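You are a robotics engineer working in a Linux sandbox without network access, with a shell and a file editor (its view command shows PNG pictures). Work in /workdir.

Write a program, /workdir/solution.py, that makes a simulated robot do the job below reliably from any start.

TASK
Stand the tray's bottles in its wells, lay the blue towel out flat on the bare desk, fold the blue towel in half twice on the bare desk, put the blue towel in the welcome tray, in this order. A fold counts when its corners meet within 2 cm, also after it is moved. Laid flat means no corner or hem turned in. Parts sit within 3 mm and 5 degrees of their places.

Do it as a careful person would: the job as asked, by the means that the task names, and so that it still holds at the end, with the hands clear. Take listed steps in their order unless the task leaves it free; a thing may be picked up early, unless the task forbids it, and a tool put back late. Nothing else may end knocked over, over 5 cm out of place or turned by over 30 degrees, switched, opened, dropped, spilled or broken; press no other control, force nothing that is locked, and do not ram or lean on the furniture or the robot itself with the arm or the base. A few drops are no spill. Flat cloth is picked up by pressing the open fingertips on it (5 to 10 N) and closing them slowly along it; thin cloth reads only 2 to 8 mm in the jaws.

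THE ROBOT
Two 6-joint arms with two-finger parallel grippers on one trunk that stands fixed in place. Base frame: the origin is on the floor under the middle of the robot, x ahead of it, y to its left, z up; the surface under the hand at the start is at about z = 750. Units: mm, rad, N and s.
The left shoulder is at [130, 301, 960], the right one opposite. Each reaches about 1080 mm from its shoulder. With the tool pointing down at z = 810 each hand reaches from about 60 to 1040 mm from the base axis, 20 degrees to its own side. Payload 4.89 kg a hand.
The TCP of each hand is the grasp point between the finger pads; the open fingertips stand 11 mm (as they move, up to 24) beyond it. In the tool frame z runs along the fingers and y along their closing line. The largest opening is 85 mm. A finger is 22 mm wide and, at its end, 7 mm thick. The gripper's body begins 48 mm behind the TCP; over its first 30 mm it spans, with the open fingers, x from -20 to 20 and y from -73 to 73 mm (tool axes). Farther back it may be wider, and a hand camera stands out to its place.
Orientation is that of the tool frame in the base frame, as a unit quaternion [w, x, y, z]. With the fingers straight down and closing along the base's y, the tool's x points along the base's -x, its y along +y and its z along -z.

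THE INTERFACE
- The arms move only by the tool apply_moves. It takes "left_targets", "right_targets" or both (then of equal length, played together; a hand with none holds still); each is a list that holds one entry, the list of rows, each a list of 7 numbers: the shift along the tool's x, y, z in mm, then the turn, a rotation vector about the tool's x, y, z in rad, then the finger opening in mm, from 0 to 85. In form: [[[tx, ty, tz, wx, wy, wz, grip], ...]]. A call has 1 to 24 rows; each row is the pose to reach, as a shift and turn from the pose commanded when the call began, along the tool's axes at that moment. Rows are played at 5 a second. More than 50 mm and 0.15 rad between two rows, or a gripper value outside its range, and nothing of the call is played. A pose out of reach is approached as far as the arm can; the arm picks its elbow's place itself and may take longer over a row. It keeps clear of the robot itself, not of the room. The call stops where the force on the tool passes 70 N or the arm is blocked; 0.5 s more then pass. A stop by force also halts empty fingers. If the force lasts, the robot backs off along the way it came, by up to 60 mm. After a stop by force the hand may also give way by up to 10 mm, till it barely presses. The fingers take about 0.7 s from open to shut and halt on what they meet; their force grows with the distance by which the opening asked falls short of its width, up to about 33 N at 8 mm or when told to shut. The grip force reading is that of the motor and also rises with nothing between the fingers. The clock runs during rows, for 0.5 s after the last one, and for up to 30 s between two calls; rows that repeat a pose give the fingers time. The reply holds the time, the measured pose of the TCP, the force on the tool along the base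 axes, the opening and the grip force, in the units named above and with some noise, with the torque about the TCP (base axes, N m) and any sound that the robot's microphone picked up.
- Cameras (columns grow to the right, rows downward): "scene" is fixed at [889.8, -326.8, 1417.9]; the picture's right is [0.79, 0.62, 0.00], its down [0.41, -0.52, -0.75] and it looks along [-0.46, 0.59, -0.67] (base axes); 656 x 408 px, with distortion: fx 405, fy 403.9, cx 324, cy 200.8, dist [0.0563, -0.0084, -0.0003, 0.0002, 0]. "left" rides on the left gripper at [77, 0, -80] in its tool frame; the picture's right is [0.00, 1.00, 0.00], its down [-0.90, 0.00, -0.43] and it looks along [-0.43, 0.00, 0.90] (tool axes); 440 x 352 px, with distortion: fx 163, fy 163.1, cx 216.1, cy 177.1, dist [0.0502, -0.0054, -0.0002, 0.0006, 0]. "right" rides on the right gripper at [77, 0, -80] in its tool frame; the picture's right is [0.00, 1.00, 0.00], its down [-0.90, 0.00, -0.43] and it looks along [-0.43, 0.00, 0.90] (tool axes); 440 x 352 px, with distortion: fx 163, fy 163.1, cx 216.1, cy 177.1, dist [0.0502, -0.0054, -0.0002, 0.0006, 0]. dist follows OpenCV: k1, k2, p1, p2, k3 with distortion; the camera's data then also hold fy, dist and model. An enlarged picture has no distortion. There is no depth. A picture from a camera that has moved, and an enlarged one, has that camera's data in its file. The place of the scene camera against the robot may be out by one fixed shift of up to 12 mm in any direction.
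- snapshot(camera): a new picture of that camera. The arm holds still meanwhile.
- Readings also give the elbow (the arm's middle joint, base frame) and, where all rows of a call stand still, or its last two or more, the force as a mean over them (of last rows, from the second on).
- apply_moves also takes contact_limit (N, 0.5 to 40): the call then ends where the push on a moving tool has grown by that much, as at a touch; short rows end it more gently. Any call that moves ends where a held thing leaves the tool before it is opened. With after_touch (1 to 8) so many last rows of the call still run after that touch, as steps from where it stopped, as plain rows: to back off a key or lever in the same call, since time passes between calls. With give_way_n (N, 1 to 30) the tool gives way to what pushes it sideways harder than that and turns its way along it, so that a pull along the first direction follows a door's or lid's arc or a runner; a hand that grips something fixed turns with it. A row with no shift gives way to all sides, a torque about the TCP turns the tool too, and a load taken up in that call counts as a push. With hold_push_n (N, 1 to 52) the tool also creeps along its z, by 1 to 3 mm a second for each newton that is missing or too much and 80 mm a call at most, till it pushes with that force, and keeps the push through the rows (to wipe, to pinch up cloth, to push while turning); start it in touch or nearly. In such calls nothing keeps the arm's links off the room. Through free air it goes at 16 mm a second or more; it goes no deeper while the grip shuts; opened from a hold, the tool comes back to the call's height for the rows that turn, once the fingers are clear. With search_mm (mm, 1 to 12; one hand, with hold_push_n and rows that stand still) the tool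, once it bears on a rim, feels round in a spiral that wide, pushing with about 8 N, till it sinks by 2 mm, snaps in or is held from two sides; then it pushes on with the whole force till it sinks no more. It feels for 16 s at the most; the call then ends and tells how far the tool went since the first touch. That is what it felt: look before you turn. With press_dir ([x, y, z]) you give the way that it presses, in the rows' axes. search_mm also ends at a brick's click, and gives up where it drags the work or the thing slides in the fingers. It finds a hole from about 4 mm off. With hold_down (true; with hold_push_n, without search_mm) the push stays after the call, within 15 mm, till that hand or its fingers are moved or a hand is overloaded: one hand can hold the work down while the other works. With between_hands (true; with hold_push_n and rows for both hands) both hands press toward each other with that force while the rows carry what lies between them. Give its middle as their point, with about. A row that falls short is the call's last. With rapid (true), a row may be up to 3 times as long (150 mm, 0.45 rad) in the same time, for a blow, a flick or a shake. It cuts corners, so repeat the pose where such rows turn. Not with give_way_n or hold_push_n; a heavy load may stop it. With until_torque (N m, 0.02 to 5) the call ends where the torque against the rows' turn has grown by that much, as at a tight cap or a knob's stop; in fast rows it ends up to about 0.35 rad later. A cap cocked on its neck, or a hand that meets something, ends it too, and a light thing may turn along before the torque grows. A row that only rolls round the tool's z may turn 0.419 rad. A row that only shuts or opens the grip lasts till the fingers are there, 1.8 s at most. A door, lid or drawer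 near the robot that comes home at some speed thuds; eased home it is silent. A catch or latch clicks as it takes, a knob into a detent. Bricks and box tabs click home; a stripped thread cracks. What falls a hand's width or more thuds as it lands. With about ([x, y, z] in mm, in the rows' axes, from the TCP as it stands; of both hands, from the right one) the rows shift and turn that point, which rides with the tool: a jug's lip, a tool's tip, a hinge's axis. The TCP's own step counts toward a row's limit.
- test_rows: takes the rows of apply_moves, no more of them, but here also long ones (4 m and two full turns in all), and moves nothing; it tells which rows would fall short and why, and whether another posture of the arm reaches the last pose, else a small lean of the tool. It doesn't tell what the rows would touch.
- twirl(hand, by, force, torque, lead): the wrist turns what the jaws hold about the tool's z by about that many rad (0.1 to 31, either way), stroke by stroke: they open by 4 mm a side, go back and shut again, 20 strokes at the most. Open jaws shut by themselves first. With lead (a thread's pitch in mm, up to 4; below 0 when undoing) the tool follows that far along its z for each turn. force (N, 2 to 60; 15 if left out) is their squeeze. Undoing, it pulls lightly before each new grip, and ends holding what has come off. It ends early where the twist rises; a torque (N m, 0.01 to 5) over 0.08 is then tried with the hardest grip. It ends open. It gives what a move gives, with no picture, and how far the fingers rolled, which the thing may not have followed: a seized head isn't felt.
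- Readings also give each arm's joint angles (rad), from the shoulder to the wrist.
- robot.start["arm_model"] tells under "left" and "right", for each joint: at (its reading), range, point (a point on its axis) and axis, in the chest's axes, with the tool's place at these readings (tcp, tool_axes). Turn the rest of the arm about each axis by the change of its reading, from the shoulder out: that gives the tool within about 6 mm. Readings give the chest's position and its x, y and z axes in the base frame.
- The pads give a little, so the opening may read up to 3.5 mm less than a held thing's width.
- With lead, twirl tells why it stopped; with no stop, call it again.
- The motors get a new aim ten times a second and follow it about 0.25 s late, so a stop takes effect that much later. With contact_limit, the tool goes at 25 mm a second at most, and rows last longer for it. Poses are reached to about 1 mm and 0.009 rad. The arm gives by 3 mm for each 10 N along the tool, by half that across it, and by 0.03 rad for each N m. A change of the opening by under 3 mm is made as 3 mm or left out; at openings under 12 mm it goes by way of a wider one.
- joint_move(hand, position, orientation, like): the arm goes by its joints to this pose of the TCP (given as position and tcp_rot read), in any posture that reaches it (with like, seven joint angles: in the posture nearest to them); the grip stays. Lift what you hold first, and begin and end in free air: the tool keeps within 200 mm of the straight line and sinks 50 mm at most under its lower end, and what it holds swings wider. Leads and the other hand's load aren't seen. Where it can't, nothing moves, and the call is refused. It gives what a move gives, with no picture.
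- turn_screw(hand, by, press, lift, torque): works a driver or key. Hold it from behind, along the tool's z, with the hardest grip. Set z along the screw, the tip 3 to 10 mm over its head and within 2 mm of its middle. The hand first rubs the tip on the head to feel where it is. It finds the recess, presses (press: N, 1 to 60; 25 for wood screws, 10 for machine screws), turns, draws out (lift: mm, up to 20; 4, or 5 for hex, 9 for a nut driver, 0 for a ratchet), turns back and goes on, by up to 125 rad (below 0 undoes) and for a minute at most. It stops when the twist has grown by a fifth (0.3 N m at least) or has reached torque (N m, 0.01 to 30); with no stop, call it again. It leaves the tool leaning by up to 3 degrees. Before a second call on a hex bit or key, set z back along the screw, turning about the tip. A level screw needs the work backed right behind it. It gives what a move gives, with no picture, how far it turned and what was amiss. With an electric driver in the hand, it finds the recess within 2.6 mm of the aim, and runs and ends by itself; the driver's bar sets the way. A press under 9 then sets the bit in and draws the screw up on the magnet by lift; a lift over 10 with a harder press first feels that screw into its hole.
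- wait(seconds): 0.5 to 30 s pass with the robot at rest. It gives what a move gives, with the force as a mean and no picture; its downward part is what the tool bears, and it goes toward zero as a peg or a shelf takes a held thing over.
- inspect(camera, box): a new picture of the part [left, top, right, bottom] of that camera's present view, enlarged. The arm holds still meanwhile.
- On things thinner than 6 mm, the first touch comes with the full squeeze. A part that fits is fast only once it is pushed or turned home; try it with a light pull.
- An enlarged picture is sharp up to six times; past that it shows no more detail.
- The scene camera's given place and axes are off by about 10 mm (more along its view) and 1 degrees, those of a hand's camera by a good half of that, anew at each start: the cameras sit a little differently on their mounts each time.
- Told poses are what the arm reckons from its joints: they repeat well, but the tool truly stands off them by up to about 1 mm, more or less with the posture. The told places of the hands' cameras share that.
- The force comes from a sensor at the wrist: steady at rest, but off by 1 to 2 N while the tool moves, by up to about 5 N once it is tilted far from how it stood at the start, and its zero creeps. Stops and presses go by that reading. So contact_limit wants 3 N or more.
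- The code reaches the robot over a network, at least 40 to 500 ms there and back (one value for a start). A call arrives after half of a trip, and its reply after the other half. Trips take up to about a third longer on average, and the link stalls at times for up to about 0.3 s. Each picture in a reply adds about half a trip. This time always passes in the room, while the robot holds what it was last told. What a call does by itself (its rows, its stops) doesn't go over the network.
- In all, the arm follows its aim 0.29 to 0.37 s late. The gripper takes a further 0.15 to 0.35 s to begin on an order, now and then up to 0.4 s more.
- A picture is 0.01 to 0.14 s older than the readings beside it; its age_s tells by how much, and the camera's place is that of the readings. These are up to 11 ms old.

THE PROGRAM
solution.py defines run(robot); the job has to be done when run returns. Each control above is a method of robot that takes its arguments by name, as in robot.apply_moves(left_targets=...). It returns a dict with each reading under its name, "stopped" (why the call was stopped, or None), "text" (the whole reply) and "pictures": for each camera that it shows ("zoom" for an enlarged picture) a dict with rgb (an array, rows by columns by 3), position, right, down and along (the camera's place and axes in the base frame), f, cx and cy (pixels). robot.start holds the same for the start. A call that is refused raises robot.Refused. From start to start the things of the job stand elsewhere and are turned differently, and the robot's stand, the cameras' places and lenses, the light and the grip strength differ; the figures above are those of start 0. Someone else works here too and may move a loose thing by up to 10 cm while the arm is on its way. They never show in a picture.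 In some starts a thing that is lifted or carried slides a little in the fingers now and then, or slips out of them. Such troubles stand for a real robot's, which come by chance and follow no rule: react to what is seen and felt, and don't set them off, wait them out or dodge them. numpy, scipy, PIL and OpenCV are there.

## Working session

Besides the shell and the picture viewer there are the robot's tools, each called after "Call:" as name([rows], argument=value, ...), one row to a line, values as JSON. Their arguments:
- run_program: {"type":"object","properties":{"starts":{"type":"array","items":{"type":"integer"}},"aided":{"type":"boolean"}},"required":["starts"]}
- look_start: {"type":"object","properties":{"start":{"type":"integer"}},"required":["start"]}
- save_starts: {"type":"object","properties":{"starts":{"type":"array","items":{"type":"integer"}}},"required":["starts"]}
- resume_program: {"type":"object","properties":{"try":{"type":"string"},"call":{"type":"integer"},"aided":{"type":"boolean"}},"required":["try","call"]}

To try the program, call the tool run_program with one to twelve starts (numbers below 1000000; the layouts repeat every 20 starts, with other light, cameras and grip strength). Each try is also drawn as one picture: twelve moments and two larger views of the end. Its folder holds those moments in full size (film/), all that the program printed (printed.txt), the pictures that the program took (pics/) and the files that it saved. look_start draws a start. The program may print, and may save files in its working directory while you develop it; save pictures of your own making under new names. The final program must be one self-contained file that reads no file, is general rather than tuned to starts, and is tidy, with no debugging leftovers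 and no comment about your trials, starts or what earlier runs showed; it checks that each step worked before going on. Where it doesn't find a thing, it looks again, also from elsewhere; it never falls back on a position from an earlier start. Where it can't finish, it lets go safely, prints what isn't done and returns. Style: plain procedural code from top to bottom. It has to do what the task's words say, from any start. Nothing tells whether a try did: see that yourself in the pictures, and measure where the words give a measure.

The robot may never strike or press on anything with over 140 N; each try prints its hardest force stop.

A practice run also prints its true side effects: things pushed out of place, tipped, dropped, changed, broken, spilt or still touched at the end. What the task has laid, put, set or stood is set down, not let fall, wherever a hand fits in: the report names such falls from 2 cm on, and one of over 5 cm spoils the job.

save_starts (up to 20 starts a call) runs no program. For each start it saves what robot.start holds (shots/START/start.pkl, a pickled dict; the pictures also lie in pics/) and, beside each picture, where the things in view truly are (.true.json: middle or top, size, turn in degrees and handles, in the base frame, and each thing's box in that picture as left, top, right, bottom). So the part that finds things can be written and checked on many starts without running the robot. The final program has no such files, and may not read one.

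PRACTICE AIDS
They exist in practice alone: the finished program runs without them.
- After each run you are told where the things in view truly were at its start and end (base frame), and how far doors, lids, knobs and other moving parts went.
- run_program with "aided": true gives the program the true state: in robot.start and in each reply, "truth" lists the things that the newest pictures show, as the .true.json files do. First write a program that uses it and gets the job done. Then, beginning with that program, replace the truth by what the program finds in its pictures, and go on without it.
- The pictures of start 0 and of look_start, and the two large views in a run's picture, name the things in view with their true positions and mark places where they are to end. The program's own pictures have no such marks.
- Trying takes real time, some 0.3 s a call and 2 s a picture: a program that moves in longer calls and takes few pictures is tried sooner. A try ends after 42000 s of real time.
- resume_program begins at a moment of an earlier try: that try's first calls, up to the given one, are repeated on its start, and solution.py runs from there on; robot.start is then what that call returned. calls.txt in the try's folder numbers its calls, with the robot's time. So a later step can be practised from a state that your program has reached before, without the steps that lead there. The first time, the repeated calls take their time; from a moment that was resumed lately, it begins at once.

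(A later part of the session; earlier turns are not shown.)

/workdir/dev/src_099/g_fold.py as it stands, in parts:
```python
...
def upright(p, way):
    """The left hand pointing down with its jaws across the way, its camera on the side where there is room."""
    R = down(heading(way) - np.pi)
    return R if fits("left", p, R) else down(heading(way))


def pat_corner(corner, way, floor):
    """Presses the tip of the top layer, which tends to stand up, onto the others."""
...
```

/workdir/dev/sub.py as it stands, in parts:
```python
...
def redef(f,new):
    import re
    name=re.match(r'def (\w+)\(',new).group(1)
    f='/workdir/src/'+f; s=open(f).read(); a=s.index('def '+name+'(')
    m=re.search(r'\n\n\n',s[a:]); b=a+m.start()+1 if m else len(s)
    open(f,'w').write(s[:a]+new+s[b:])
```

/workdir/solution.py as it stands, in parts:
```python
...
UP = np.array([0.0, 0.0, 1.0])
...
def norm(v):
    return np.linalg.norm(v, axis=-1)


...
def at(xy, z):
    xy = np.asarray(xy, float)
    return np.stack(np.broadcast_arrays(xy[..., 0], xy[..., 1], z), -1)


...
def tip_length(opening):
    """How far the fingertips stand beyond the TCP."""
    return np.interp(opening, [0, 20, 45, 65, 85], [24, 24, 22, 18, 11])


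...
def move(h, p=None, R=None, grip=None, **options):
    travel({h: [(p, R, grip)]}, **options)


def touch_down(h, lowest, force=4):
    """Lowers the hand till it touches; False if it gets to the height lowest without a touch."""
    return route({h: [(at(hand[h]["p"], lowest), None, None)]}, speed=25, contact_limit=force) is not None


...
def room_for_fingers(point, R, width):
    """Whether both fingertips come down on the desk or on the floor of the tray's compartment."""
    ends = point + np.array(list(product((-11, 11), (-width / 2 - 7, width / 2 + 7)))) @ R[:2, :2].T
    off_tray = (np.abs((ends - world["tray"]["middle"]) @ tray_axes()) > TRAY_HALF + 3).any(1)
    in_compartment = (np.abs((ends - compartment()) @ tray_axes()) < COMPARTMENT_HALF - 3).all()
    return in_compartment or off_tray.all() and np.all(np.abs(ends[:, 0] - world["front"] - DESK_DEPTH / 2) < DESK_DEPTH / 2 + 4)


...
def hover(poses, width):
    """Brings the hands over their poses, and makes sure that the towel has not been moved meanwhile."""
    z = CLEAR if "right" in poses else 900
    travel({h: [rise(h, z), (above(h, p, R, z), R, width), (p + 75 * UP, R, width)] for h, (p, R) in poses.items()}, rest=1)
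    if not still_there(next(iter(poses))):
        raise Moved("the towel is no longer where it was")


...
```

```bash
cd /workdir && grep -n "def pat_corner" -A45 src/g_fold.py && cat dev/final.sh && diff -r src dev/src_097
```

```text
159:def pat_corner(corner, way, floor):
160-    """Presses the tip of the top layer, which tends to stand up, onto the others."""
161-    spots = [at(corner + out * (0.7 * way - across(way)), floor + 20 + tip_length(0)) for out in (0, 5)]
162-    R = upright(spots[-1] - 10 * UP, way)
163-    hover({"left": (spots[0], R)}, 0)
164-    for spot in spots:
165-        while not room_for_fingers(spot[:2], R, 0) and norm(spot[:2] - corner) < 15:
166-            spot = spot - at(way, 0)
167-        travel({"left": [rise("left", spot[2] + 15), (spot + 15 * UP, None, None)]}, speed=100)
168-        touch_down("left", floor + 15, 14)
169-
170-
171-def stroke_top_layer(corner, way, lag, deeper):
172-    """Slides the top layer over the others; the more it lags, the firmer the stroke, to take the next layer along."""
173-    shift = lag * min(1.3, 25 / norm(lag))
174-    p = at(corner - 25 * way + 44 * across(way), TRAY_FLOOR + 15 + tip_length(50))
175-    R = upright(p + at(shift, 0), way)
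176-    hover({"left": (p, R)}, 50)
177-    move("left", p + 25 * UP)
178-    touch_down("left", TRAY_FLOOR + 10, 3)
179-    move("left", hand["left"]["p"] + np.interp(norm(lag), [18, 34], [1.6 - deeper, -1]) * UP, rest=2)
180-    move("left", hand["left"]["p"] + at(shift, 0), speed=40, rest=2)
181-    log("stroked", shift.round(), deeper, hands(), D["last"]["left_force"])  # dev
182-
183-
184-def layer_corners(outline, floor, thickness=26):
185-    """The corner of the lower layers and that of the top layer, at the towel's left end, and the way along it to that end."""
186-    way = fold_frame(outline, toward(np.pi / 2))[1]
187-    corner = hem_corner(outline, way)
188-    pic = look_at_hems(at(corner - 20 * way + 15 * across(way), floor + thickness - 6))
189-    log("CV", "f1l" if thickness < 20 else "desk" if floor == DESK else "tray", D["n"] - 1, *np.round(corner, 1), *np.round(way, 4), floor + 20)  # dev
190-    seen = towel_outline(pic, floor + 4, 8)
191-    if seen is None or norm(hem_corner(seen, way) - corner) > 32:
192-        raise Moved("the towel is no longer where it was")
193-    corner = hem_corner(seen, way)
194-    top = top_corner(pic, corner, way, floor + thickness)
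195-    dev_stack(corner, top, way, floor)  # dev
196-    return corner, top, way
197-
198-
199-def bring_corners_together(look, floor, shift_top_layer):
200-    """Brings the lagging top layer up to the lowest layer's corner, which the layers between hide as they are pushed along."""
201-    corners, last_gap, deeper = [], np.inf, 0.0
202-    for attempt in range(12):
203-        corner, top, way = layer_corners(look(), floor)
204-        corners.append(corner)
#!/bin/bash
cd /workdir; cat src/*.py | grep -v '# dev$' > ${1:-solution.py}; python3 -m py_compile ${1:-solution.py} && echo built
diff -r src/g_fold.py dev/src_097/g_fold.py
82c82
<     if norm(corner - top) > 7.5:
---
>     if norm(corner - top) > 11:
138c138
<     shift = lag * min(1.15, 29 / norm(lag))
---
>     shift = lag * min(1, 25 / norm(lag))
200,202c200,202
<     """Brings the lagging top layer up to the lowest layer's corner, which the layers between hide as they are pushed along."""
<     corners, last_gap, deeper = [], np.inf, 0.0
<     for attempt in range(12):
---
>     """Brings the top layer up to the corner of the others: it runs round the outside of the fold, and so lags behind."""
>     last_gap, deeper = np.inf, 0.0
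>     for attempt in range(14):
204,210c204,205
<         corners.append(corner)
<         lowest = corners[np.argmin(corners @ way)]
<         if norm(corner - lowest) > 17:
<             break
<         lag = lowest + 4 * way + 4.5 * across(way) - top
<         log("lag", lag.round(), (corner - lowest).round())  # dev
<         if norm(lag) < np.interp(attempt, [2, 8], [9, 15]):
---
>         lag = corner + way + 3 * across(way) - top
>         if norm(lag) < np.interp(attempt, [4, 10], [8, 16]):
```

```bash
cd /workdir && cat src/g_fold.py src/h_run.py; wc -l src/*.py
```

```text
# ---------------------------------------------------------------- folding, and into the tray

def midline_poses(outline):
    """Poses that pinch the towel at the middles of its short sides; None unless it lies flat along the bare desk."""
    if not (lies_flat(outline) and on_bare_desk(outline)):
        return None
    corners = as_rectangle(outline)[0]
    a, b = (corners[0] + corners[3]) / 2, (corners[1] + corners[2]) / 2
    along = unit(b - a)
    return pair_poses(a + 18 * along + [CREEP, 0], b - 18 * along + [CREEP, 0], 0) if abs(along[1]) > 0.9 else None


def fold_frame(outline, way):
    """The middle of the folded towel, its long axis that points about this way, and its length."""
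    corners = as_rectangle(outline)[0]
    along = unit(corners[1] + corners[2] - corners[0] - corners[3])
    axes = np.c_[along, across(along)] * np.sign(along @ way)
    local = (outline - corners.mean(0)) @ axes
    ends, sides = local[np.abs(local[:, 1]) < 30, 0], local[np.abs(local[:, 0]) < 30, 1]
    return corners.mean(0) + axes @ [ends.max() + ends.min(), sides.max() + sides.min()] / 2, axes[:, 0], np.ptp(ends)


def check_size(outline, long, short, leeway, trouble):
    """Raises this trouble unless the outline fills a rectangle of about this size."""
    sides = sorted(cv2.minAreaRect(outline.astype(np.float32))[1], reverse=True)
    log("size", np.round(sides), round(area(outline) / long / short, 2))  # dev
    if np.abs(np.subtract(sides, (long, short))).max() > leeway or area(outline) < 0.88 * long * short:
        raise Trouble(trouble)


def first_fold():
    """Lifts the towel by its midline, so that its halves hang together, and lays them down to one side."""
    pinch(lay_out_flat())
    span = norm(fingertips("left")[:2] - fingertips("right")[:2])
    lift(HANDS, DESK + 170)
    lay_down({"right": on_desk(75, 45), "left": on_desk(75, 45 + span)}, 133)
    let_go(HANDS, 36, toward(np.pi))


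def trail(tip, way, end, axis):
    """The (point, way) steps that draw a folded towel from tip to end, so that it swings in behind and lies along the axis."""
    steps, drag = [], tip - 120 * way
    while (end - tip) @ axis > 8 and len(steps) < 70:
        aim = end - max((end - drag) @ axis - 220, 0) * axis
        tip = tip + 16 * toward(heading(way) + np.clip(3 * wrap(heading(aim - drag) - heading(way)), -1.3, 1.3))
        way = unit(tip - drag)
        drag = tip - 120 * way
        steps.append((tip, way))
    return steps


def slanted(tip, way, lean):
    """The pose of the left hand with its shut fingertips at this point, leaning ahead along the way, its jaws closing along it."""
    R = down(heading(way) + np.pi / 2, lean, heading(-way))
    return tip - tip_length(0) * R[:, 2], R


def draw_by_fold(steps):
    """Draws the held fold through (point, way) steps, the hand leaning ahead as far as there is room."""
    leans = [next((lean for lean in np.arange(FOLD_LEAN, -0.7, -0.05) if fits("left", *slanted(*step, lean))), None) for step in steps]
    if None in leans:
        raise Trouble("there is no room for the hand on the towel's way")
    leans = [min(other + 0.08 * abs(i - j) for j, other in enumerate(leans)) for i in range(len(leans))]
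    log("leans", np.round(leans[::3], 2).tolist())  # dev
    travel({"left": [(*slanted(*step, lean), None) for step, lean in zip(steps, leans)]}, speed=120)
    check_held(["left"])


def sweep_shut(p, R, width, side):
    """Rows that shut the left hand's jaws while the finger on this side stays where it is."""
    openings = np.r_[width, np.linspace(width, 0, 13), 0, 0]
    return [(p + side * (width - max(opening, 7)) / 2 * R[:, 1], R, opening) for opening in openings]


def folded_once():
    outline = survey(on_desk(140, 225), DESK + 7)
    dev_strip(outline)  # dev
    check_size(outline, TOWEL_LONG, TOWEL_SHORT / 2, 14, "the first fold is askew")
    corner, top, _ = layer_corners(outline, DESK, 12)
    if norm(corner - top) > 7.5:
        raise Trouble("the corners of the first fold do not meet")
    return outline


def second_fold():
    """Pinches both layers at the right end, and lays that end on the left one."""
    first, last = far_corners(folded_once())
    way = unit(last - first)
    start, end = first + 56 * way + 58 * across(way), last - 60 * way + 54 * across(way)
    R = down(heading(way) - np.pi / 2, 0.12, heading(way))
    p = at(start, DESK + 10) - tip_length(62) * R[:, 2] - 31 * R[:, 1]
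    hover({"left": (p, R)}, 62)
    move("left", p + 15 * UP)
    touch_down("left", p[2] - 10)
    play({"left": sweep_shut(hand["left"]["p"], R, 62, 1)}, hold_push_n=7, press_dir=(-R[2]).tolist())
    log("pinch", hands())  # dev
    if hand["left"]["opening"] < 6:
        raise Trouble("the jaws did not catch both layers")
    lean = next((lean for lean in (0.3, 0.2, 0.1) if fits("left", *slanted(at(end + 10 * way, DESK + 27), -way, -lean))), 0)
    arc = [slanted(at(start + part * (end - start), DESK + z), -way, -lean * part) + (None,)
           for part, z in ((0.08, 50), (0.25, 105), (0.5, 140), (0.8, 84), (1, 27))]
    travel({"left": arc}, speed=100, rest=1)
    log("hold", hands())  # dev
    move("left", grip=40, rest=3)
    move("left", *slanted(at(end + 65 * way, DESK + 27), -way, 0.25 - lean), speed=60)


def hem_corner(outline, way):
    """The far corner at the end that this way points to."""
    return outline[np.argmax(outline @ (way - across(way)))]


def look_at_hems(target):
    """A slanted close-up of the folded towel's corner."""
    views = [(yaw, lean) for lean in (-0.28, -0.2, -0.12, 0) for yaw in (-2.0, -1.8, -1.6)]
    return look_at("left", target, 190, 62, *next((view for view in views if fits("left", *view_pose(target, 190, *view))), views[-1]))


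def top_corner(pic, corner, way, z):
    """The top layer's corner: slanted rays from within the towel meet its border first, which is followed till it turns or ends."""
    alongs, sides = np.arange(-75, 25, 0.33)[:, None, None], np.arange(26, -50, -0.33)[:, None]
    rays = corner + alongs * way + (sides - alongs / 2) * across(way)
    size = pic["f"] / norm(pic["position"] - at(corner, z))
    r, _, b = np.log(np.array(channels(pic)) + 8)
    sharpness = size * sum(gaussian_gradient_magnitude(shade, 0.5 * size, mode="nearest") for shade in (b, 3 * (b - r)))
    edges = (sample(pic, sharpness, at(rays, z)) > 0.16) & in_view(pic, at(rays, z), 4)
    edges[-1] = True
    first = median_filter(edges.argmax(0), 15, mode="nearest")
    count = np.r_[first[3:] - first[:-3] > 9, True].argmax() + 1
    dev_border(rays[first, np.arange(len(first))], count, sharpness)  # dev
    return hem_corner(rays[np.minimum(first[:count] + 5, len(rays) - 1), np.arange(count)], way)


def draw_top_layer(corner, way, lag, deeper):
    """Pinches the top layer's end beside this corner of it, draws it on by as much as it lags, and pats it down."""
    shift = lag * min(1.15, 29 / norm(lag))
    R = down(heading(way) - np.pi / 2)
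    p = at(corner - 10 * way + 40 * across(way), DESK + 17.5 - deeper + tip_length(40))
    hover({"left": (p, R)}, 40)
    move("left", p, speed=60)
    play({"left": [(q + (tip_length(opening) - tip_length(40)) * UP, R, opening) for q, _, opening in sweep_shut(p, R, 40, -1)]})
    log("top layer", hands(), D["last"]["left_force"])  # dev
    p = hand["left"]["p"]
    travel({"left": [(p + at(part * shift, z), None, None) for part, z in ((0, 25), (1, 25), (1, 4))]}, speed=60)
    move("left", grip=40, rest=3)
    pat = corner + shift - 14 * way + 18 * across(way)
    travel({"left": [(p + at(shift + 20 * way, 20), None, None), (at(pat, 840), None, None), (at(pat, 815), None, 0)]}, speed=80, rest=3)
    touch_down("left", DESK + 20, 12)


def upright(p, way):
    """The left hand pointing down with its jaws across the way, its camera on the side where there is room."""
    R = down(heading(way) - np.pi)
    return R if fits("left", p, R) else down(heading(way))


def pat_corner(corner, way, floor):
    """Presses the tip of the top layer, which tends to stand up, onto the others."""
    spots = [at(corner + out * (0.7 * way - across(way)), floor + 20 + tip_length(0)) for out in (0, 5)]
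    R = upright(spots[-1] - 10 * UP, way)
    hover({"left": (spots[0], R)}, 0)
    for spot in spots:
        while not room_for_fingers(spot[:2], R, 0) and norm(spot[:2] - corner) < 15:
            spot = spot - at(way, 0)
        travel({"left": [rise("left", spot[2] + 15), (spot + 15 * UP, None, None)]}, speed=100)
        touch_down("left", floor + 15, 14)


def stroke_top_layer(corner, way, lag, deeper):
    """Slides the top layer over the others; the more it lags, the firmer the stroke, to take the next layer along."""
    shift = lag * min(1.3, 25 / norm(lag))
    p = at(corner - 25 * way + 44 * across(way), TRAY_FLOOR + 15 + tip_length(50))
    R = upright(p + at(shift, 0), way)
    hover({"left": (p, R)}, 50)
    move("left", p + 25 * UP)
    touch_down("left", TRAY_FLOOR + 10, 3)
    move("left", hand["left"]["p"] + np.interp(norm(lag), [18, 34], [1.6 - deeper, -1]) * UP, rest=2)
    move("left", hand["left"]["p"] + at(shift, 0), speed=40, rest=2)
    log("stroked", shift.round(), deeper, hands(), D["last"]["left_force"])  # dev


def layer_corners(outline, floor, thickness=26):
    """The corner of the lower layers and that of the top layer, at the towel's left end, and the way along it to that end."""
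    way = fold_frame(outline, toward(np.pi / 2))[1]
    corner = hem_corner(outline, way)
    pic = look_at_hems(at(corner - 20 * way + 15 * across(way), floor + thickness - 6))
    log("CV", "f1l" if thickness < 20 else "desk" if floor == DESK else "tray", D["n"] - 1, *np.round(corner, 1), *np.round(way, 4), floor + 20)  # dev
    seen = towel_outline(pic, floor + 4, 8)
    if seen is None or norm(hem_corner(seen, way) - corner) > 32:
        raise Moved("the towel is no longer where it was")
    corner = hem_corner(seen, way)
    top = top_corner(pic, corner, way, floor + thickness)
    dev_stack(corner, top, way, floor)  # dev
    return corner, top, way


def bring_corners_together(look, floor, shift_top_layer):
    """Brings the lagging top layer up to the lowest layer's corner, which the layers between hide as they are pushed along."""
    corners, last_gap, deeper = [], np.inf, 0.0
    for attempt in range(12):
        corner, top, way = layer_corners(look(), floor)
        corners.append(corner)
        lowest = corners[np.argmin(corners @ way)]
        if norm(corner - lowest) > 17:
            break
        lag = lowest + 4 * way + 4.5 * across(way) - top
        log("lag", lag.round(), (corner - lowest).round())  # dev
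        if norm(lag) < np.interp(attempt, [2, 8], [9, 15]):
            return pat_corner(top, way, floor)
        if norm(lag) > last_gap - 3:
            deeper = min(deeper + 0.8, 1.6)
        last_gap = norm(lag)
        shift_top_layer(top, way, lag, deeper)
    raise Trouble("the towel's corners do not meet")


def folded_on_desk():
    outline = survey(on_desk(140, 320), DESK + 12)
    fold_report("FOLD2", outline, toward(-np.pi / 2))  # dev
    check_size(outline, TOWEL_LONG / 2, TOWEL_SHORT / 2, 18, "the second fold is askew")
    return outline


def even_out_on_desk():
    bring_corners_together(folded_on_desk, DESK, draw_top_layer)


def take_by_fold(fold, way):
    """Slides one finger of the slanted left hand under the last fold, and grips it."""
    for lean in FOLD_LEAN - np.array([0, 0.1, 0.2]):
        R = slanted(np.zeros(3), way, lean)[1]
        lower_tip = tip_length(44) * R[:, 2] - 29 * R[:, 1] * np.sign(R[2, 1])
        start = at(fold + 24 * way, DESK + 1.5) - lower_tip
        if fits("left", start + 75 * UP, R) and fits("left", start + 8 * UP, R):
            break
    else:
        raise Trouble("the folded towel lies out of reach")
    hover({"left": (start, R)}, 44)
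    move("left", start + 15 * UP)
    touch_down("left", start[2] - 6)
    move("left", hand["left"]["p"] + 2 * UP)
    move("left", hand["left"]["p"] - at(30 * way, 0), speed=40)
    move("left", grip=0, rest=2)
    log("fold gripped", hands(), towel_truth())  # dev
    check_held(["left"])


def put_in_tray():
    """Draws the towel by its fold over the tray's rim, and high over the bottles if they stand in its way."""
    axis = world["tray"]["axis"]
    inward = -axis * np.sign(axis[1])
    over_bottles = inward @ axis > 0
    heights = ([0, 15, 55, 290, 400], [41, 65, 135, 135, 40]) if over_bottles else ([0, 30, 290, 330], [41, 55, 55, 28])
    middle, way, length = fold_frame(folded_on_desk(), inward)
    take_by_fold(middle + length / 2 * way, way)
    end = compartment() + (65 if over_bottles else 63) * inward
    steps = trail(fingertips("left")[:2], way, end, inward)[:-1] + [(end, inward)]
    draw_by_fold([(at(tip, DESK + np.interp((end - tip) @ inward, *heights)), way) for tip, way in steps])
    move("left", grip=28, rest=3)
    along = hand["left"]["R"][:, 2]
    move("left", *slanted(fingertips("left") - 60 * along, inward, min(np.arccos(-along[2]), 0.55)), speed=80)
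    travel({"left": [rise("left", 950)]})


def folded_in_tray():
    outline = survey(compartment(), TRAY_FLOOR + 12)
    fold_report("TRAY", outline, toward(-np.pi / 2))  # dev
    log("in tray", ((as_rectangle(outline)[0] - compartment()) @ tray_axes()).round().tolist())  # dev
    check_size(outline, TOWEL_LONG / 2, TOWEL_SHORT / 2, 30, "the towel has come unfolded")
    if np.any(np.abs((outline - compartment()) @ tray_axes()) > COMPARTMENT_HALF + 6):
        raise Trouble("the towel lies on the tray's rim")
    return outline


def even_out_in_tray():
    bring_corners_together(folded_in_tray, TRAY_FLOOR, stroke_top_layer)
    folded_in_tray()


# ---------------------------------------------------------------- the job

def look_around():
    park("left")
    find_tray(calibrate())
    park("right")
    find_desk()


def run(robot):
    world["robot"] = robot
    read(robot.start)
    for h in HANDS:
        hand[h]["grip"] = 85
    tasks = ["stand the bottles in the wells", "lay the towel out flat", "fold the towel twice", "put the towel in the tray"]
    steps = [(0, look_around), (0, stand_bottles), (1, lay_out_flat), (2, first_fold), (2, second_fold), (2, even_out_on_desk),
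             (3, stand_bottles), (3, put_in_tray), (3, stand_bottles), (3, even_out_in_tray)]
    done, troubles = 0, 0
    done = dev_begin(robot)  # dev
    while done < len(steps) and troubles < 8:
        try:
            log("===", steps[done][1].__name__, D["n"] - 1)  # dev
            steps[done][1]()
            done += 1
        except Trouble as trouble:
            print("Setback:", trouble)
            log("SETBACK", trouble, hands())  # dev
            put_towel_down()
            troubles += 1
            troubles += D.get("impatience", 0) * (not isinstance(trouble, Moved))  # dev
            done = done if isinstance(trouble, Moved) else min(done, 2)
    route({h: [rise(h, 1000)] for h in HANDS})
    print("Done." if done == len(steps) else "Not done: " + ", ".join(tasks[steps[done][0]:]))
  257 src/a_core.py
  133 src/b_see.py
  108 src/c_tray.py
  204 src/d_bottles.py
  256 src/e_cloth.py
  189 src/f_flat.py
  279 src/g_fold.py
   35 src/h_run.py
 1461 total
```

```bash
cd /workdir && python3 - <<'E'
import sys; sys.path.insert(0,'dev')
from sub import *
redef('g_fold.py', '''def pat_corner(corner, way, floor):
    """Presses the tip of the top layer, which tends to stand up, onto the others."""
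    spot = at(corner, floor + 20 + tip_length(0))
    R = upright(spot - 10 * UP, way)
    while not room_for_fingers(spot[:2], R, 0) and norm(spot[:2] - corner) < 15:
        spot = spot - at(way, 0)
    hover({"left": (spot, R)}, 0)
    move("left", spot + 15 * UP, speed=100)
    touch_down("left", floor + 15, 14)
''')
E
grep -n "def pat_corner" -A14 src/g_fold.py; dev/final.sh; python3 dev/lint.py solution.py; cat solution.py | sed -n 1,420p
```

```text
159:def pat_corner(corner, way, floor):
160-    """Presses the tip of the top layer, which tends to stand up, onto the others."""
161-    spot = at(corner, floor + 20 + tip_length(0))
162-    R = upright(spot - 10 * UP, way)
163-    while not room_for_fingers(spot[:2], R, 0) and norm(spot[:2] - corner) < 15:
164-        spot = spot - at(way, 0)
165-    hover({"left": (spot, R)}, 0)
166-    move("left", spot + 15 * UP, speed=100)
167-    touch_down("left", floor + 15, 14)
168-
169-
170-def stroke_top_layer(corner, way, lag, deeper):
171-    """Slides the top layer over the others; the more it lags, the firmer the stroke, to take the next layer along."""
172-    shift = lag * min(1.3, 25 / norm(lag))
173-    p = at(corner - 25 * way + 44 * across(way), TRAY_FLOOR + 15 + tip_length(50))
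built
unused local p0 play
unused local R0 play
unused local rest route
unused local wood colour_gains
unused local fixes misfit
unused local way towel_outline
unused local contour inward_at
unused local along as_rectangle
unused local width hover
unused local z hover
unused local yaw carry
unused local z lift
unused local hang lay_down
unused local drag lay_down
unused local width let_go
unused local way let_go
unused local off_tray put_towel_down
unused local end put_towel_down
unused local all_tips corner_holds
unused local corners holds
unused local stage draw_over_edge
unused local p sweep_shut
unused local R sweep_shut
unused local side sweep_shut
unused local heights put_in_tray
unused {'run'}
"""Stands the bottles in the tray's wells, lays the towel flat, folds it twice and puts it in the tray.

Lengths are in mm and angles in rad, in the base frame. All seeing is done with the hand cameras.
"""
from itertools import combinations, product

import cv2
import numpy as np
from scipy.ndimage import gaussian_filter1d, gaussian_gradient_magnitude, map_coordinates, maximum_filter1d, median_filter
from scipy.optimize import least_squares
from scipy.spatial.transform import Rotation

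# The robot
HANDS = ("left", "right")
SIDE = {"left": 1, "right": -1}
ARM_BASE = {"left": np.array([60.0, 420.0]), "right": np.array([60.0, -420.0])}
PARKING = {"left": np.array([470.0, 620.0, 1080.0]), "right": np.array([400.0, -600.0, 1060.0])}
SHOULDER_Z, UPPER_ARM, FOREARM, ARM_RADIUS = 960.0, 425.0, 392.0, 56.0
CAMERA = np.array([77.0, 0.0, -80.0])
HAND_BALLS = np.array([[0, 0, -60, 26], [0, 42, -40, 22], [0, -42, -40, 22], [0, 0, -105, 42], [0, 0, -160, 44],
                       [0, 0, -230, 62], [*CAMERA, 28]], float)  # x, y, z in the tool frame, and radius

# The things
DESK = 750.0
DESK_DEPTH = 450.0
BOX_DEPTH, BOX_FROM_WALL, BOX_TOP = 292.0, (715.0, 1055.0), 905.0  # the room that is kept free for the white box
CLEAR = 945.0  # a height at which a hand passes over everything on the desk
TRAY_FLOOR, TRAY_RIM = 756.0, 778.0
WELL_MOUTH = 776.5
TRAY_HALF = np.array([165.0, 105.0])
TRAY_COLOUR = np.array([1.32, 1.0, 0.69])
WELLS_FROM_MIDDLE, WELL_PITCH, WELL_RADIUS = 132.0, 63.5, 16.0
COMPARTMENT_FROM_MIDDLE, COMPARTMENT_HALF = 33.0, np.array([124.0, 97.0])
BOTTLE_HEIGHT, BOTTLE_WIDTH, CAP_LEVEL = 84.0, 30.0, 831.0
BOTTLE_GRIP = 43.0  # the height of the TCP over the foot of a held bottle
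TOWEL_LONG, TOWEL_SHORT = 399.0, 295.0
TOWEL_AREA = TOWEL_LONG * TOWEL_SHORT
PINCH_WIDTH = 36.0
FOLD_LEAN = 0.87  # how far the hand leans to get a finger under a fold
CREEP = 2.0  # how far off its middle the towel is pinched, as the upper half of a fold comes out longer
PATIENCE = 4000.0  # s; after that the towel is not spread anew

UP = np.array([0.0, 0.0, 1.0])

hand = {h: {"fix": np.zeros(6), "gains": np.ones(3)} for h in HANDS}  # the latest readings, and the camera's corrections
world = {}                                                            # the robot, and what has been seen of the room


class Trouble(Exception):
    """A step did not work."""


class Moved(Trouble):
    """A thing is no longer where it was seen."""


# ---------------------------------------------------------------- geometry

def unit(v):
    return np.asarray(v, float) / np.linalg.norm(v)


def norm(v):
    return np.linalg.norm(v, axis=-1)


def heading(v):
    return np.arctan2(v[1], v[0])


def toward(angle):
    return np.array([np.cos(angle), np.sin(angle)])


def across(v):
    """v turned a quarter turn to the left."""
    return np.stack([-v[..., 1], v[..., 0]], -1)


def wrap(angle, period=2 * np.pi):
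    return (angle + period / 2) % period - period / 2


def at(xy, z):
    xy = np.asarray(xy, float)
    return np.stack(np.broadcast_arrays(xy[..., 0], xy[..., 1], z), -1)


def turned(rotation_vector):
    return Rotation.from_rotvec(rotation_vector).as_matrix()


def down(yaw=0.0, lean=0.0, lean_to=np.pi):
    """The tool pointing down, its jaws closing along y turned by yaw, its tip leaning toward the heading lean_to."""
    return turned(at(-lean * across(toward(lean_to)), 0)) @ turned(yaw * UP) @ np.diag([-1.0, 1.0, -1.0])


def turn_between(first, last):
    """The rotation vector, in the tool's axes, between two orientations, by the way round that the wrist's stop leaves open."""
    turn = Rotation.from_matrix(first.T @ last).as_rotvec()
    yaws = [heading(-R[:2, 0] - across(R[:2, 1])) for R in (first, last)]
    return turn - 2 * np.pi * unit(turn) if abs(yaws[1] - yaws[0]) > 3 and turn[2] * (yaws[1] - yaws[0]) > 0 else turn


def tip_length(opening):
    """How far the fingertips stand beyond the TCP."""
    return np.interp(opening, [0, 20, 45, 65, 85], [24, 24, 22, 18, 11])


def arm_points(h, p, R):
    """Points along the forearm and the wrist at this pose; None unless the arm gets there with its joints off their stops."""
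    base = at(ARM_BASE[h], SHOULDER_Z)
    wrist = p - 242 * R[:, 2] - base
    if norm(wrist[:2]) < 180:
        return None
    plane = toward(heading(wrist) + SIDE[h] * np.arcsin(133 / norm(wrist[:2])))
    link = unit(np.cross(R[:, 2], at(across(plane), 0)))
    joint = wrist - 100 * link
    end = at(plane * (joint[:2] @ plane), joint[2])
    if not 150 < norm(end) < 806 or abs(np.arctan2(link @ R[:, 1], -link @ R[:, 0])) > 2.85:
        return None
    pitch = np.arctan2(end[2], end[:2] @ plane) + np.arccos((UPPER_ARM ** 2 + end @ end - FOREARM ** 2) / (2 * UPPER_ARM * norm(end)))
    elbow = UPPER_ARM * at(np.cos(pitch) * plane, np.sin(pitch))
    return base + np.r_[np.linspace(elbow, end, 12), [(end + joint) / 2, joint]]


def reaches(h, p, R):
    return arm_points(h, p, R) is not None


def tray_axes():
    return np.c_[world["tray"]["axis"], across(world["tray"]["axis"])]


def compartment():
    return world["tray"]["middle"] + COMPARTMENT_FROM_MIDDLE * world["tray"]["axis"]


def hand_balls(p, R):
    return p + HAND_BALLS[:, :3] @ R.T


def fits(h, p, R, bottles=()):
    """Whether the arm gets to this pose, and keeps off the desk, the wall, the white box, the tray and the bottles."""
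    arm = arm_points(h, p, R)
    if arm is None:
        return False
    c, radius = np.r_[hand_balls(p, R), arm], np.r_[HAND_BALLS[:, 3], np.full(len(arm), ARM_RADIUS)] + 4
    tray = world["tray"]
    local = (c[:, :2] - tray["middle"]) @ tray_axes()
    from_wall = world["wall"] - c[:, 1]
    beside_box = np.maximum(BOX_FROM_WALL[0] - from_wall, from_wall - BOX_FROM_WALL[1])
    gaps = [c[:, 2] - DESK, from_wall,
            norm(np.maximum(np.c_[np.abs(local) - TRAY_HALF, c[:, 2] - TRAY_RIM], 0)),
            norm(np.maximum(np.c_[world["front"] + BOX_DEPTH - c[:, 0], beside_box, c[:, 2] - BOX_TOP], 0))]
    for bottle in (*tray["wells"], *bottles):
        gaps.append(norm(np.maximum(np.c_[norm(c[:, :2] - bottle) - 14, c[:, 2] - TRAY_FLOOR - BOTTLE_HEIGHT], 0)))
    return bool(np.all(np.array(gaps) > radius))


# ---------------------------------------------------------------- moving

def read(reply):
    for h in HANDS:
        if h + "_position" in reply:
            w, x, y, z = reply[h + "_tcp_rot"]
            hand[h].update(p=np.array(reply[h + "_position"], float), R=Rotation.from_quat([x, y, z, w]).as_matrix(),
                           opening=reply[h + "_opening"])
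    world["time"] = reply.get("t", world.get("time"))
    return reply


def arrived(goals):
    """Whether the hands are at these points; one that lags is given a moment more."""
    if any(norm(hand[h]["p"] - goal) > 4 for h, goal in goals.items()):
        read(world["robot"].wait(seconds=0.6))
    return all(norm(hand[h]["p"] - goal) < 10 for h, goal in goals.items())


def play(paths, **options):
    """Plays (position, orientation, grip) rows for one hand or both; tells why they were stopped, or None."""
    for first in range(0, len(next(iter(paths.values()))), 24):
        targets = {}
        for h, path in paths.items():
            p0, R0 = hand[h]["p"], hand[h]["R"]
            rows = [[*R0.T @ (p - p0), *Rotation.from_matrix(R0.T @ R).as_rotvec(), grip] for p, R, grip in path[first:first + 24]]
            targets[h + "_targets"] = [np.array(rows).tolist()]
            hand[h]["grip"] = rows[-1][6]
        try:
            stopped = read(world["robot"].apply_moves(**targets, **options))["stopped"]
        except world["robot"].Refused as refusal:
            raise Trouble(f"a move was refused: {refusal}")
        if stopped:
            return stopped
        if not options and not arrived({h: path[:first + 24][-1][0] for h, path in paths.items()}):
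            return "a hand fell short"
    return None


def route(legs, speed=240.0, rest=0, **options):
    """Moves through (position, orientation, grip) waypoints, where None keeps what was before; tells why it stopped."""
    paths = {h: [(hand[h]["p"], hand[h]["R"], hand[h]["grip"])] for h in legs}
    for waypoints in zip(*legs.values()):
        steps = {}
        for h, (p, R, grip) in zip(legs, waypoints):
            p0, R0, grip0 = paths[h][-1]
            steps[h] = (np.zeros(3) if p is None else p - p0,
                        np.zeros(3) if R is None else turn_between(R0, R),
                        grip0 if grip is None else grip)
        count = int(np.ceil(max(max(5 * norm(shift) / speed, norm(turn) / 0.135, 1) for shift, turn, _ in steps.values())))
        for h, (shift, turn, grip) in steps.items():
            p0, R0, _ = paths[h][-1]
            paths[h] += [(p0 + shift * i / count, R0 @ turned(turn * i / count), grip) for i in range(1, count + 1)]
    return play({h: path[1:] + path[-1:] * rest for h, path in paths.items()}, **options)


def travel(legs, **options):
    """A route that has to run to its end."""
    stopped = route(legs, **options)
    if stopped:
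        raise Trouble(stopped)


def move(h, p=None, R=None, grip=None, **options):
    travel({h: [(p, R, grip)]}, **options)


def touch_down(h, lowest, force=4):
    """Lowers the hand till it touches; False if it gets to the height lowest without a touch."""
    return route({h: [(at(hand[h]["p"], lowest), None, None)]}, speed=25, contact_limit=force) is not None


def above(h, p, R, z):
    """The point over this pose at the height z or higher, drawn in as far as the arm's reach asks."""
    p = at(p, max(z, p[2]))
    for _ in range(12):
        if not reaches(h, p, R) and norm(p[:2] - ARM_BASE[h]) > 600:
            p = p - at(10 * unit(p[:2] - ARM_BASE[h]), 0)
    return p


def rise(h, z):
    """The waypoint straight over the hand."""
    return above(h, hand[h]["p"], hand[h]["R"], z), None, None


def park(h):
    if norm(hand[h]["p"] - PARKING[h]) > 20:
        travel({h: [rise(h, CLEAR), (PARKING[h], down(), 85)]})


def make_way(h):
    """Takes the other hand, which is empty, out of this one's way."""
    park("left" if h == "right" else "right")


# ---------------------------------------------------------------- seeing

def corrected(pic, fix):
    """The picture with its camera turned by fix[:3] / 200 and shifted by fix[3:], in the camera's own axes."""
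    axes = np.c_[pic["right"], pic["down"], pic["along"]]
    right, downward, along = (axes @ turned(fix[:3] / 200)).T
    return dict(pic, position=pic["position"] + axes @ fix[3:], right=right, down=downward, along=along)


def picture(h, box):
    pic = read(world["robot"].inspect(camera=h, box=[float(b) for b in box]))["pictures"]["zoom"]
    pic = corrected(dict(pic, gains=hand[h]["gains"]), hand[h]["fix"])
    return pic


def view_pose(target, distance, yaw, lean):
    R = down(yaw, lean, yaw + np.pi)
    return target - R @ (CAMERA + distance * unit([-0.26, 0, 0.966])), R


def look_at(h, target, distance, half_width, yaw=0.0, lean=0.26):
    """Takes a picture of the target from about that distance, clear of the fingers."""
    p, R = view_pose(target, distance, yaw, lean)
    for _ in range(30):
        if not reaches(h, p, R):
            p = p + at(10 * unit(ARM_BASE[h] + [450, 0] - p[:2]), 0)
    travel({h: [rise(h, min(p[2], 900)), (p, R, 85)]}, rest=1)
    return picture(h, [216 - half_width, 150 - 0.8 * half_width, 216 + half_width, 150 + 0.8 * half_width])


def project(pic, points):
    d = np.asarray(points, float) - pic["position"]
    depth = d @ pic["along"]
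    return np.stack([pic["cx"] + pic["f"] * (d @ pic["right"]) / depth, pic["cy"] + pic["f"] * (d @ pic["down"]) / depth], -1)


def on_level(pic, pixels, z):
    """Where the rays of these pixels meet the level z, as x and y."""
    uv = (np.asarray(pixels, float) - [pic["cx"], pic["cy"]]) / pic["f"]
    ray = pic["along"] + uv[..., :1] * pic["right"] + uv[..., 1:] * pic["down"]
    return pic["position"][:2] + ray[..., :2] * (z - pic["position"][2]) / np.minimum(ray[..., 2:], -0.05)


def in_view(pic, points, margin=0):
    uv = project(pic, points)
    return np.all((uv >= margin) & (uv <= np.array(pic["rgb"].shape[1::-1]) - 1 - margin), axis=-1)


def sample(pic, image, points):
    uv = project(pic, points)
    return map_coordinates(image, [uv[..., 1], uv[..., 0]], order=1, mode="nearest")


def channels(pic, blur=0.7):
    return cv2.split(cv2.GaussianBlur((pic["rgb"] * pic["gains"]).astype(np.float32), (0, 0), blur))


def level_grid(pic, z, step):
    """A grid of points on the level z over all that the picture shows; its rows run along x."""
    h, w = pic["rgb"].shape[:2]
    seen = np.clip(on_level(pic, [[0, 0], [w, 0], [0, h], [w, h]], z), pic["position"][:2] - 560, pic["position"][:2] + 560)
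    xs, ys = (np.arange(low, high, step) for low, high in zip(seen.min(0), seen.max(0)))
    return at(np.stack(np.meshgrid(xs, ys, indexing="ij"), -1), z)


def towel_mask(pic, darkest=25):
    r, g, b = channels(pic, 0.8)
    return ((b - r > 0.08 * (b + r + 10)) & (b > g) & (b > darkest)).astype(np.uint8)


def well_middle(pic, image, middle):
    """Refines the middle of a well from the steps in brightness along rays."""
    rays = toward(np.linspace(0, 2 * np.pi, 48, endpoint=False)).T
    radii = WELL_RADIUS + np.arange(-3.5, 4, 0.2)
    for _ in range(3):
        values = sample(pic, image, at(middle + rays[:, None] * radii[:, None], WELL_MOUTH))
        edge = radii[gaussian_filter1d(values, 3, axis=1, order=1, mode="nearest").argmax(1)]
        fit = least_squares(lambda v: edge - v[2] - rays @ v[:2], [0, 0, WELL_RADIUS], loss="soft_l1", f_scale=0.4)
        middle = middle + fit.x[:2]
    return middle


def empty_wells(pic):
    """The middles of all that looks like an empty well, the clearest first."""
    step = 1.5
    image = np.log(channels(pic, 0.4)[0] + 8)
    grid = level_grid(pic, WELL_MOUTH, step)
    top = cv2.GaussianBlur(sample(pic, image, grid), (0, 0), 0.8)
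    steps = []
    for ray in toward(np.linspace(0, 2 * np.pi, 16, endpoint=False)).T:
        inside, outside = (np.roll(top, -np.round(ray * (WELL_RADIUS + d) / step).astype(int), (0, 1)) for d in (-3, 4.5))
        steps.append(outside - inside)
    score = np.sort(steps, axis=0)[1:6].mean(0) * cv2.erode(in_view(pic, grid).astype(np.uint8), np.ones((21, 21)))
    peaks = (score > 0.12) & (score == cv2.dilate(score, np.ones((21, 21))))
    return [well_middle(pic, image, p[:2]) for p in grid[peaks][np.argsort(-score[peaks])[:8]]]


def row_of_three(points):
    """The three of the points that stand as the wells do, from near to far, or None."""
    for trio in combinations(points, 3):
        a, b, c = max(([trio[i], trio[i - 1], trio[i - 2]] for i in range(3)), key=lambda t: norm(t[0] - t[2]))
        if abs(norm(c - a) - 2 * WELL_PITCH) < 18 and norm(a + c - 2 * b) < 9:
            return np.array([a, b, c] if a[0] < c[0] else [c, b, a])
    return None


def bottle_masks(pic):
    """The pixels of the bottles' green glass, and those that are as black as their caps."""
    r, g, b = channels(pic)
    green = (g > 1.25 * r + 2) & (g > 1.03 * b)
    bright = np.median(r)
    black = ~green & (r - b < 0.1 * (r + b) + 2) & (b - r < 0.14 * (r + b) + 3) & (r < bright)
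    return green, black


def caps(pic):
    """The pixels of the middles of the black patches that border on green glass and are much darker than it."""
    green, black = bottle_masks(pic)
    shade = channels(pic)[1]
    black = cv2.morphologyEx(black.astype(np.uint8), cv2.MORPH_OPEN, np.ones((3, 3)))
    count, labels, stats, middles = cv2.connectedComponentsWithStats(black)
    found = []
    for i in range(1, count):
        pixels_per_mm = pic["f"] / norm(at(on_level(pic, middles[i], TRAY_RIM + 30), TRAY_RIM + 30) - pic["position"])
        size, reach = stats[i, cv2.CC_STAT_AREA] / pixels_per_mm ** 2, 2 * int(8 * pixels_per_mm) + 3
        if 70 < size < 1400:
            glass = shade[green & (cv2.dilate((labels == i).astype(np.uint8), np.ones((reach, reach))) > 0)]
            if len(glass) > 50 * pixels_per_mm ** 2 and np.median(shade[labels == i]) < min(size / 350, 0.63) * np.percentile(glass, 80):
                found.append(middles[i])
    return found


# ---------------------------------------------------------------- the tray and the desk

def overview(h, xy):
    travel({h: [rise(h, 900), (at(xy, 1120), down(0, 0.15), 85)]}, rest=1)
    return picture(h, [65, 5, 375, 253])


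def standing_bottles(pic):
    return [on_level(pic, cap, CAP_LEVEL) for cap in caps(pic)]


def wells_in(pic):
    """The row of wells, whether they are empty or hold a bottle."""
    return row_of_three(empty_wells(pic) + standing_bottles(pic))


def search_wells():
    for xy in ((590, 30), (590, 240), (590, -170), (500, 130), (680, 130), (500, -80), (680, -80)):
        pic = overview("right", xy)
        wells = wells_in(pic)
        if wells is not None:
            return wells
    raise Trouble("the tray's wells were not found")


def colour_gains(pics, wells):
    """The gains that take the colour cast out of these pictures, judged by the wood between the wells."""
    wood = at([(wells[1] + well) / 2 + offset for well in wells[::2] for offset in product((-8, 0, 8), repeat=2)], WELL_MOUTH)
    colour = np.median([[sample(pic, channel, wood) for channel in channels(pic)] for pic in pics], axis=(0, 2))
    return pics[0]["gains"] * TRAY_COLOUR * colour[1] / colour
```

```bash
cd /workdir && cp solution.py dev/solution_101.py && rm -rf dev/src_101 && cp -r src dev/src_101 && grep -nE "dev|truth|log\(|open\(|pickle" solution.py; wc -l solution.py
```

```text
342:    image = np.log(channels(pic, 0.4)[0] + 8)
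477:    red, green, blue = (np.log(sample(pic, c, grid) + 8) for c in channels(pic))
1246:    r, _, b = np.log(np.array(channels(pic)) + 8)
1419 solution.py
```

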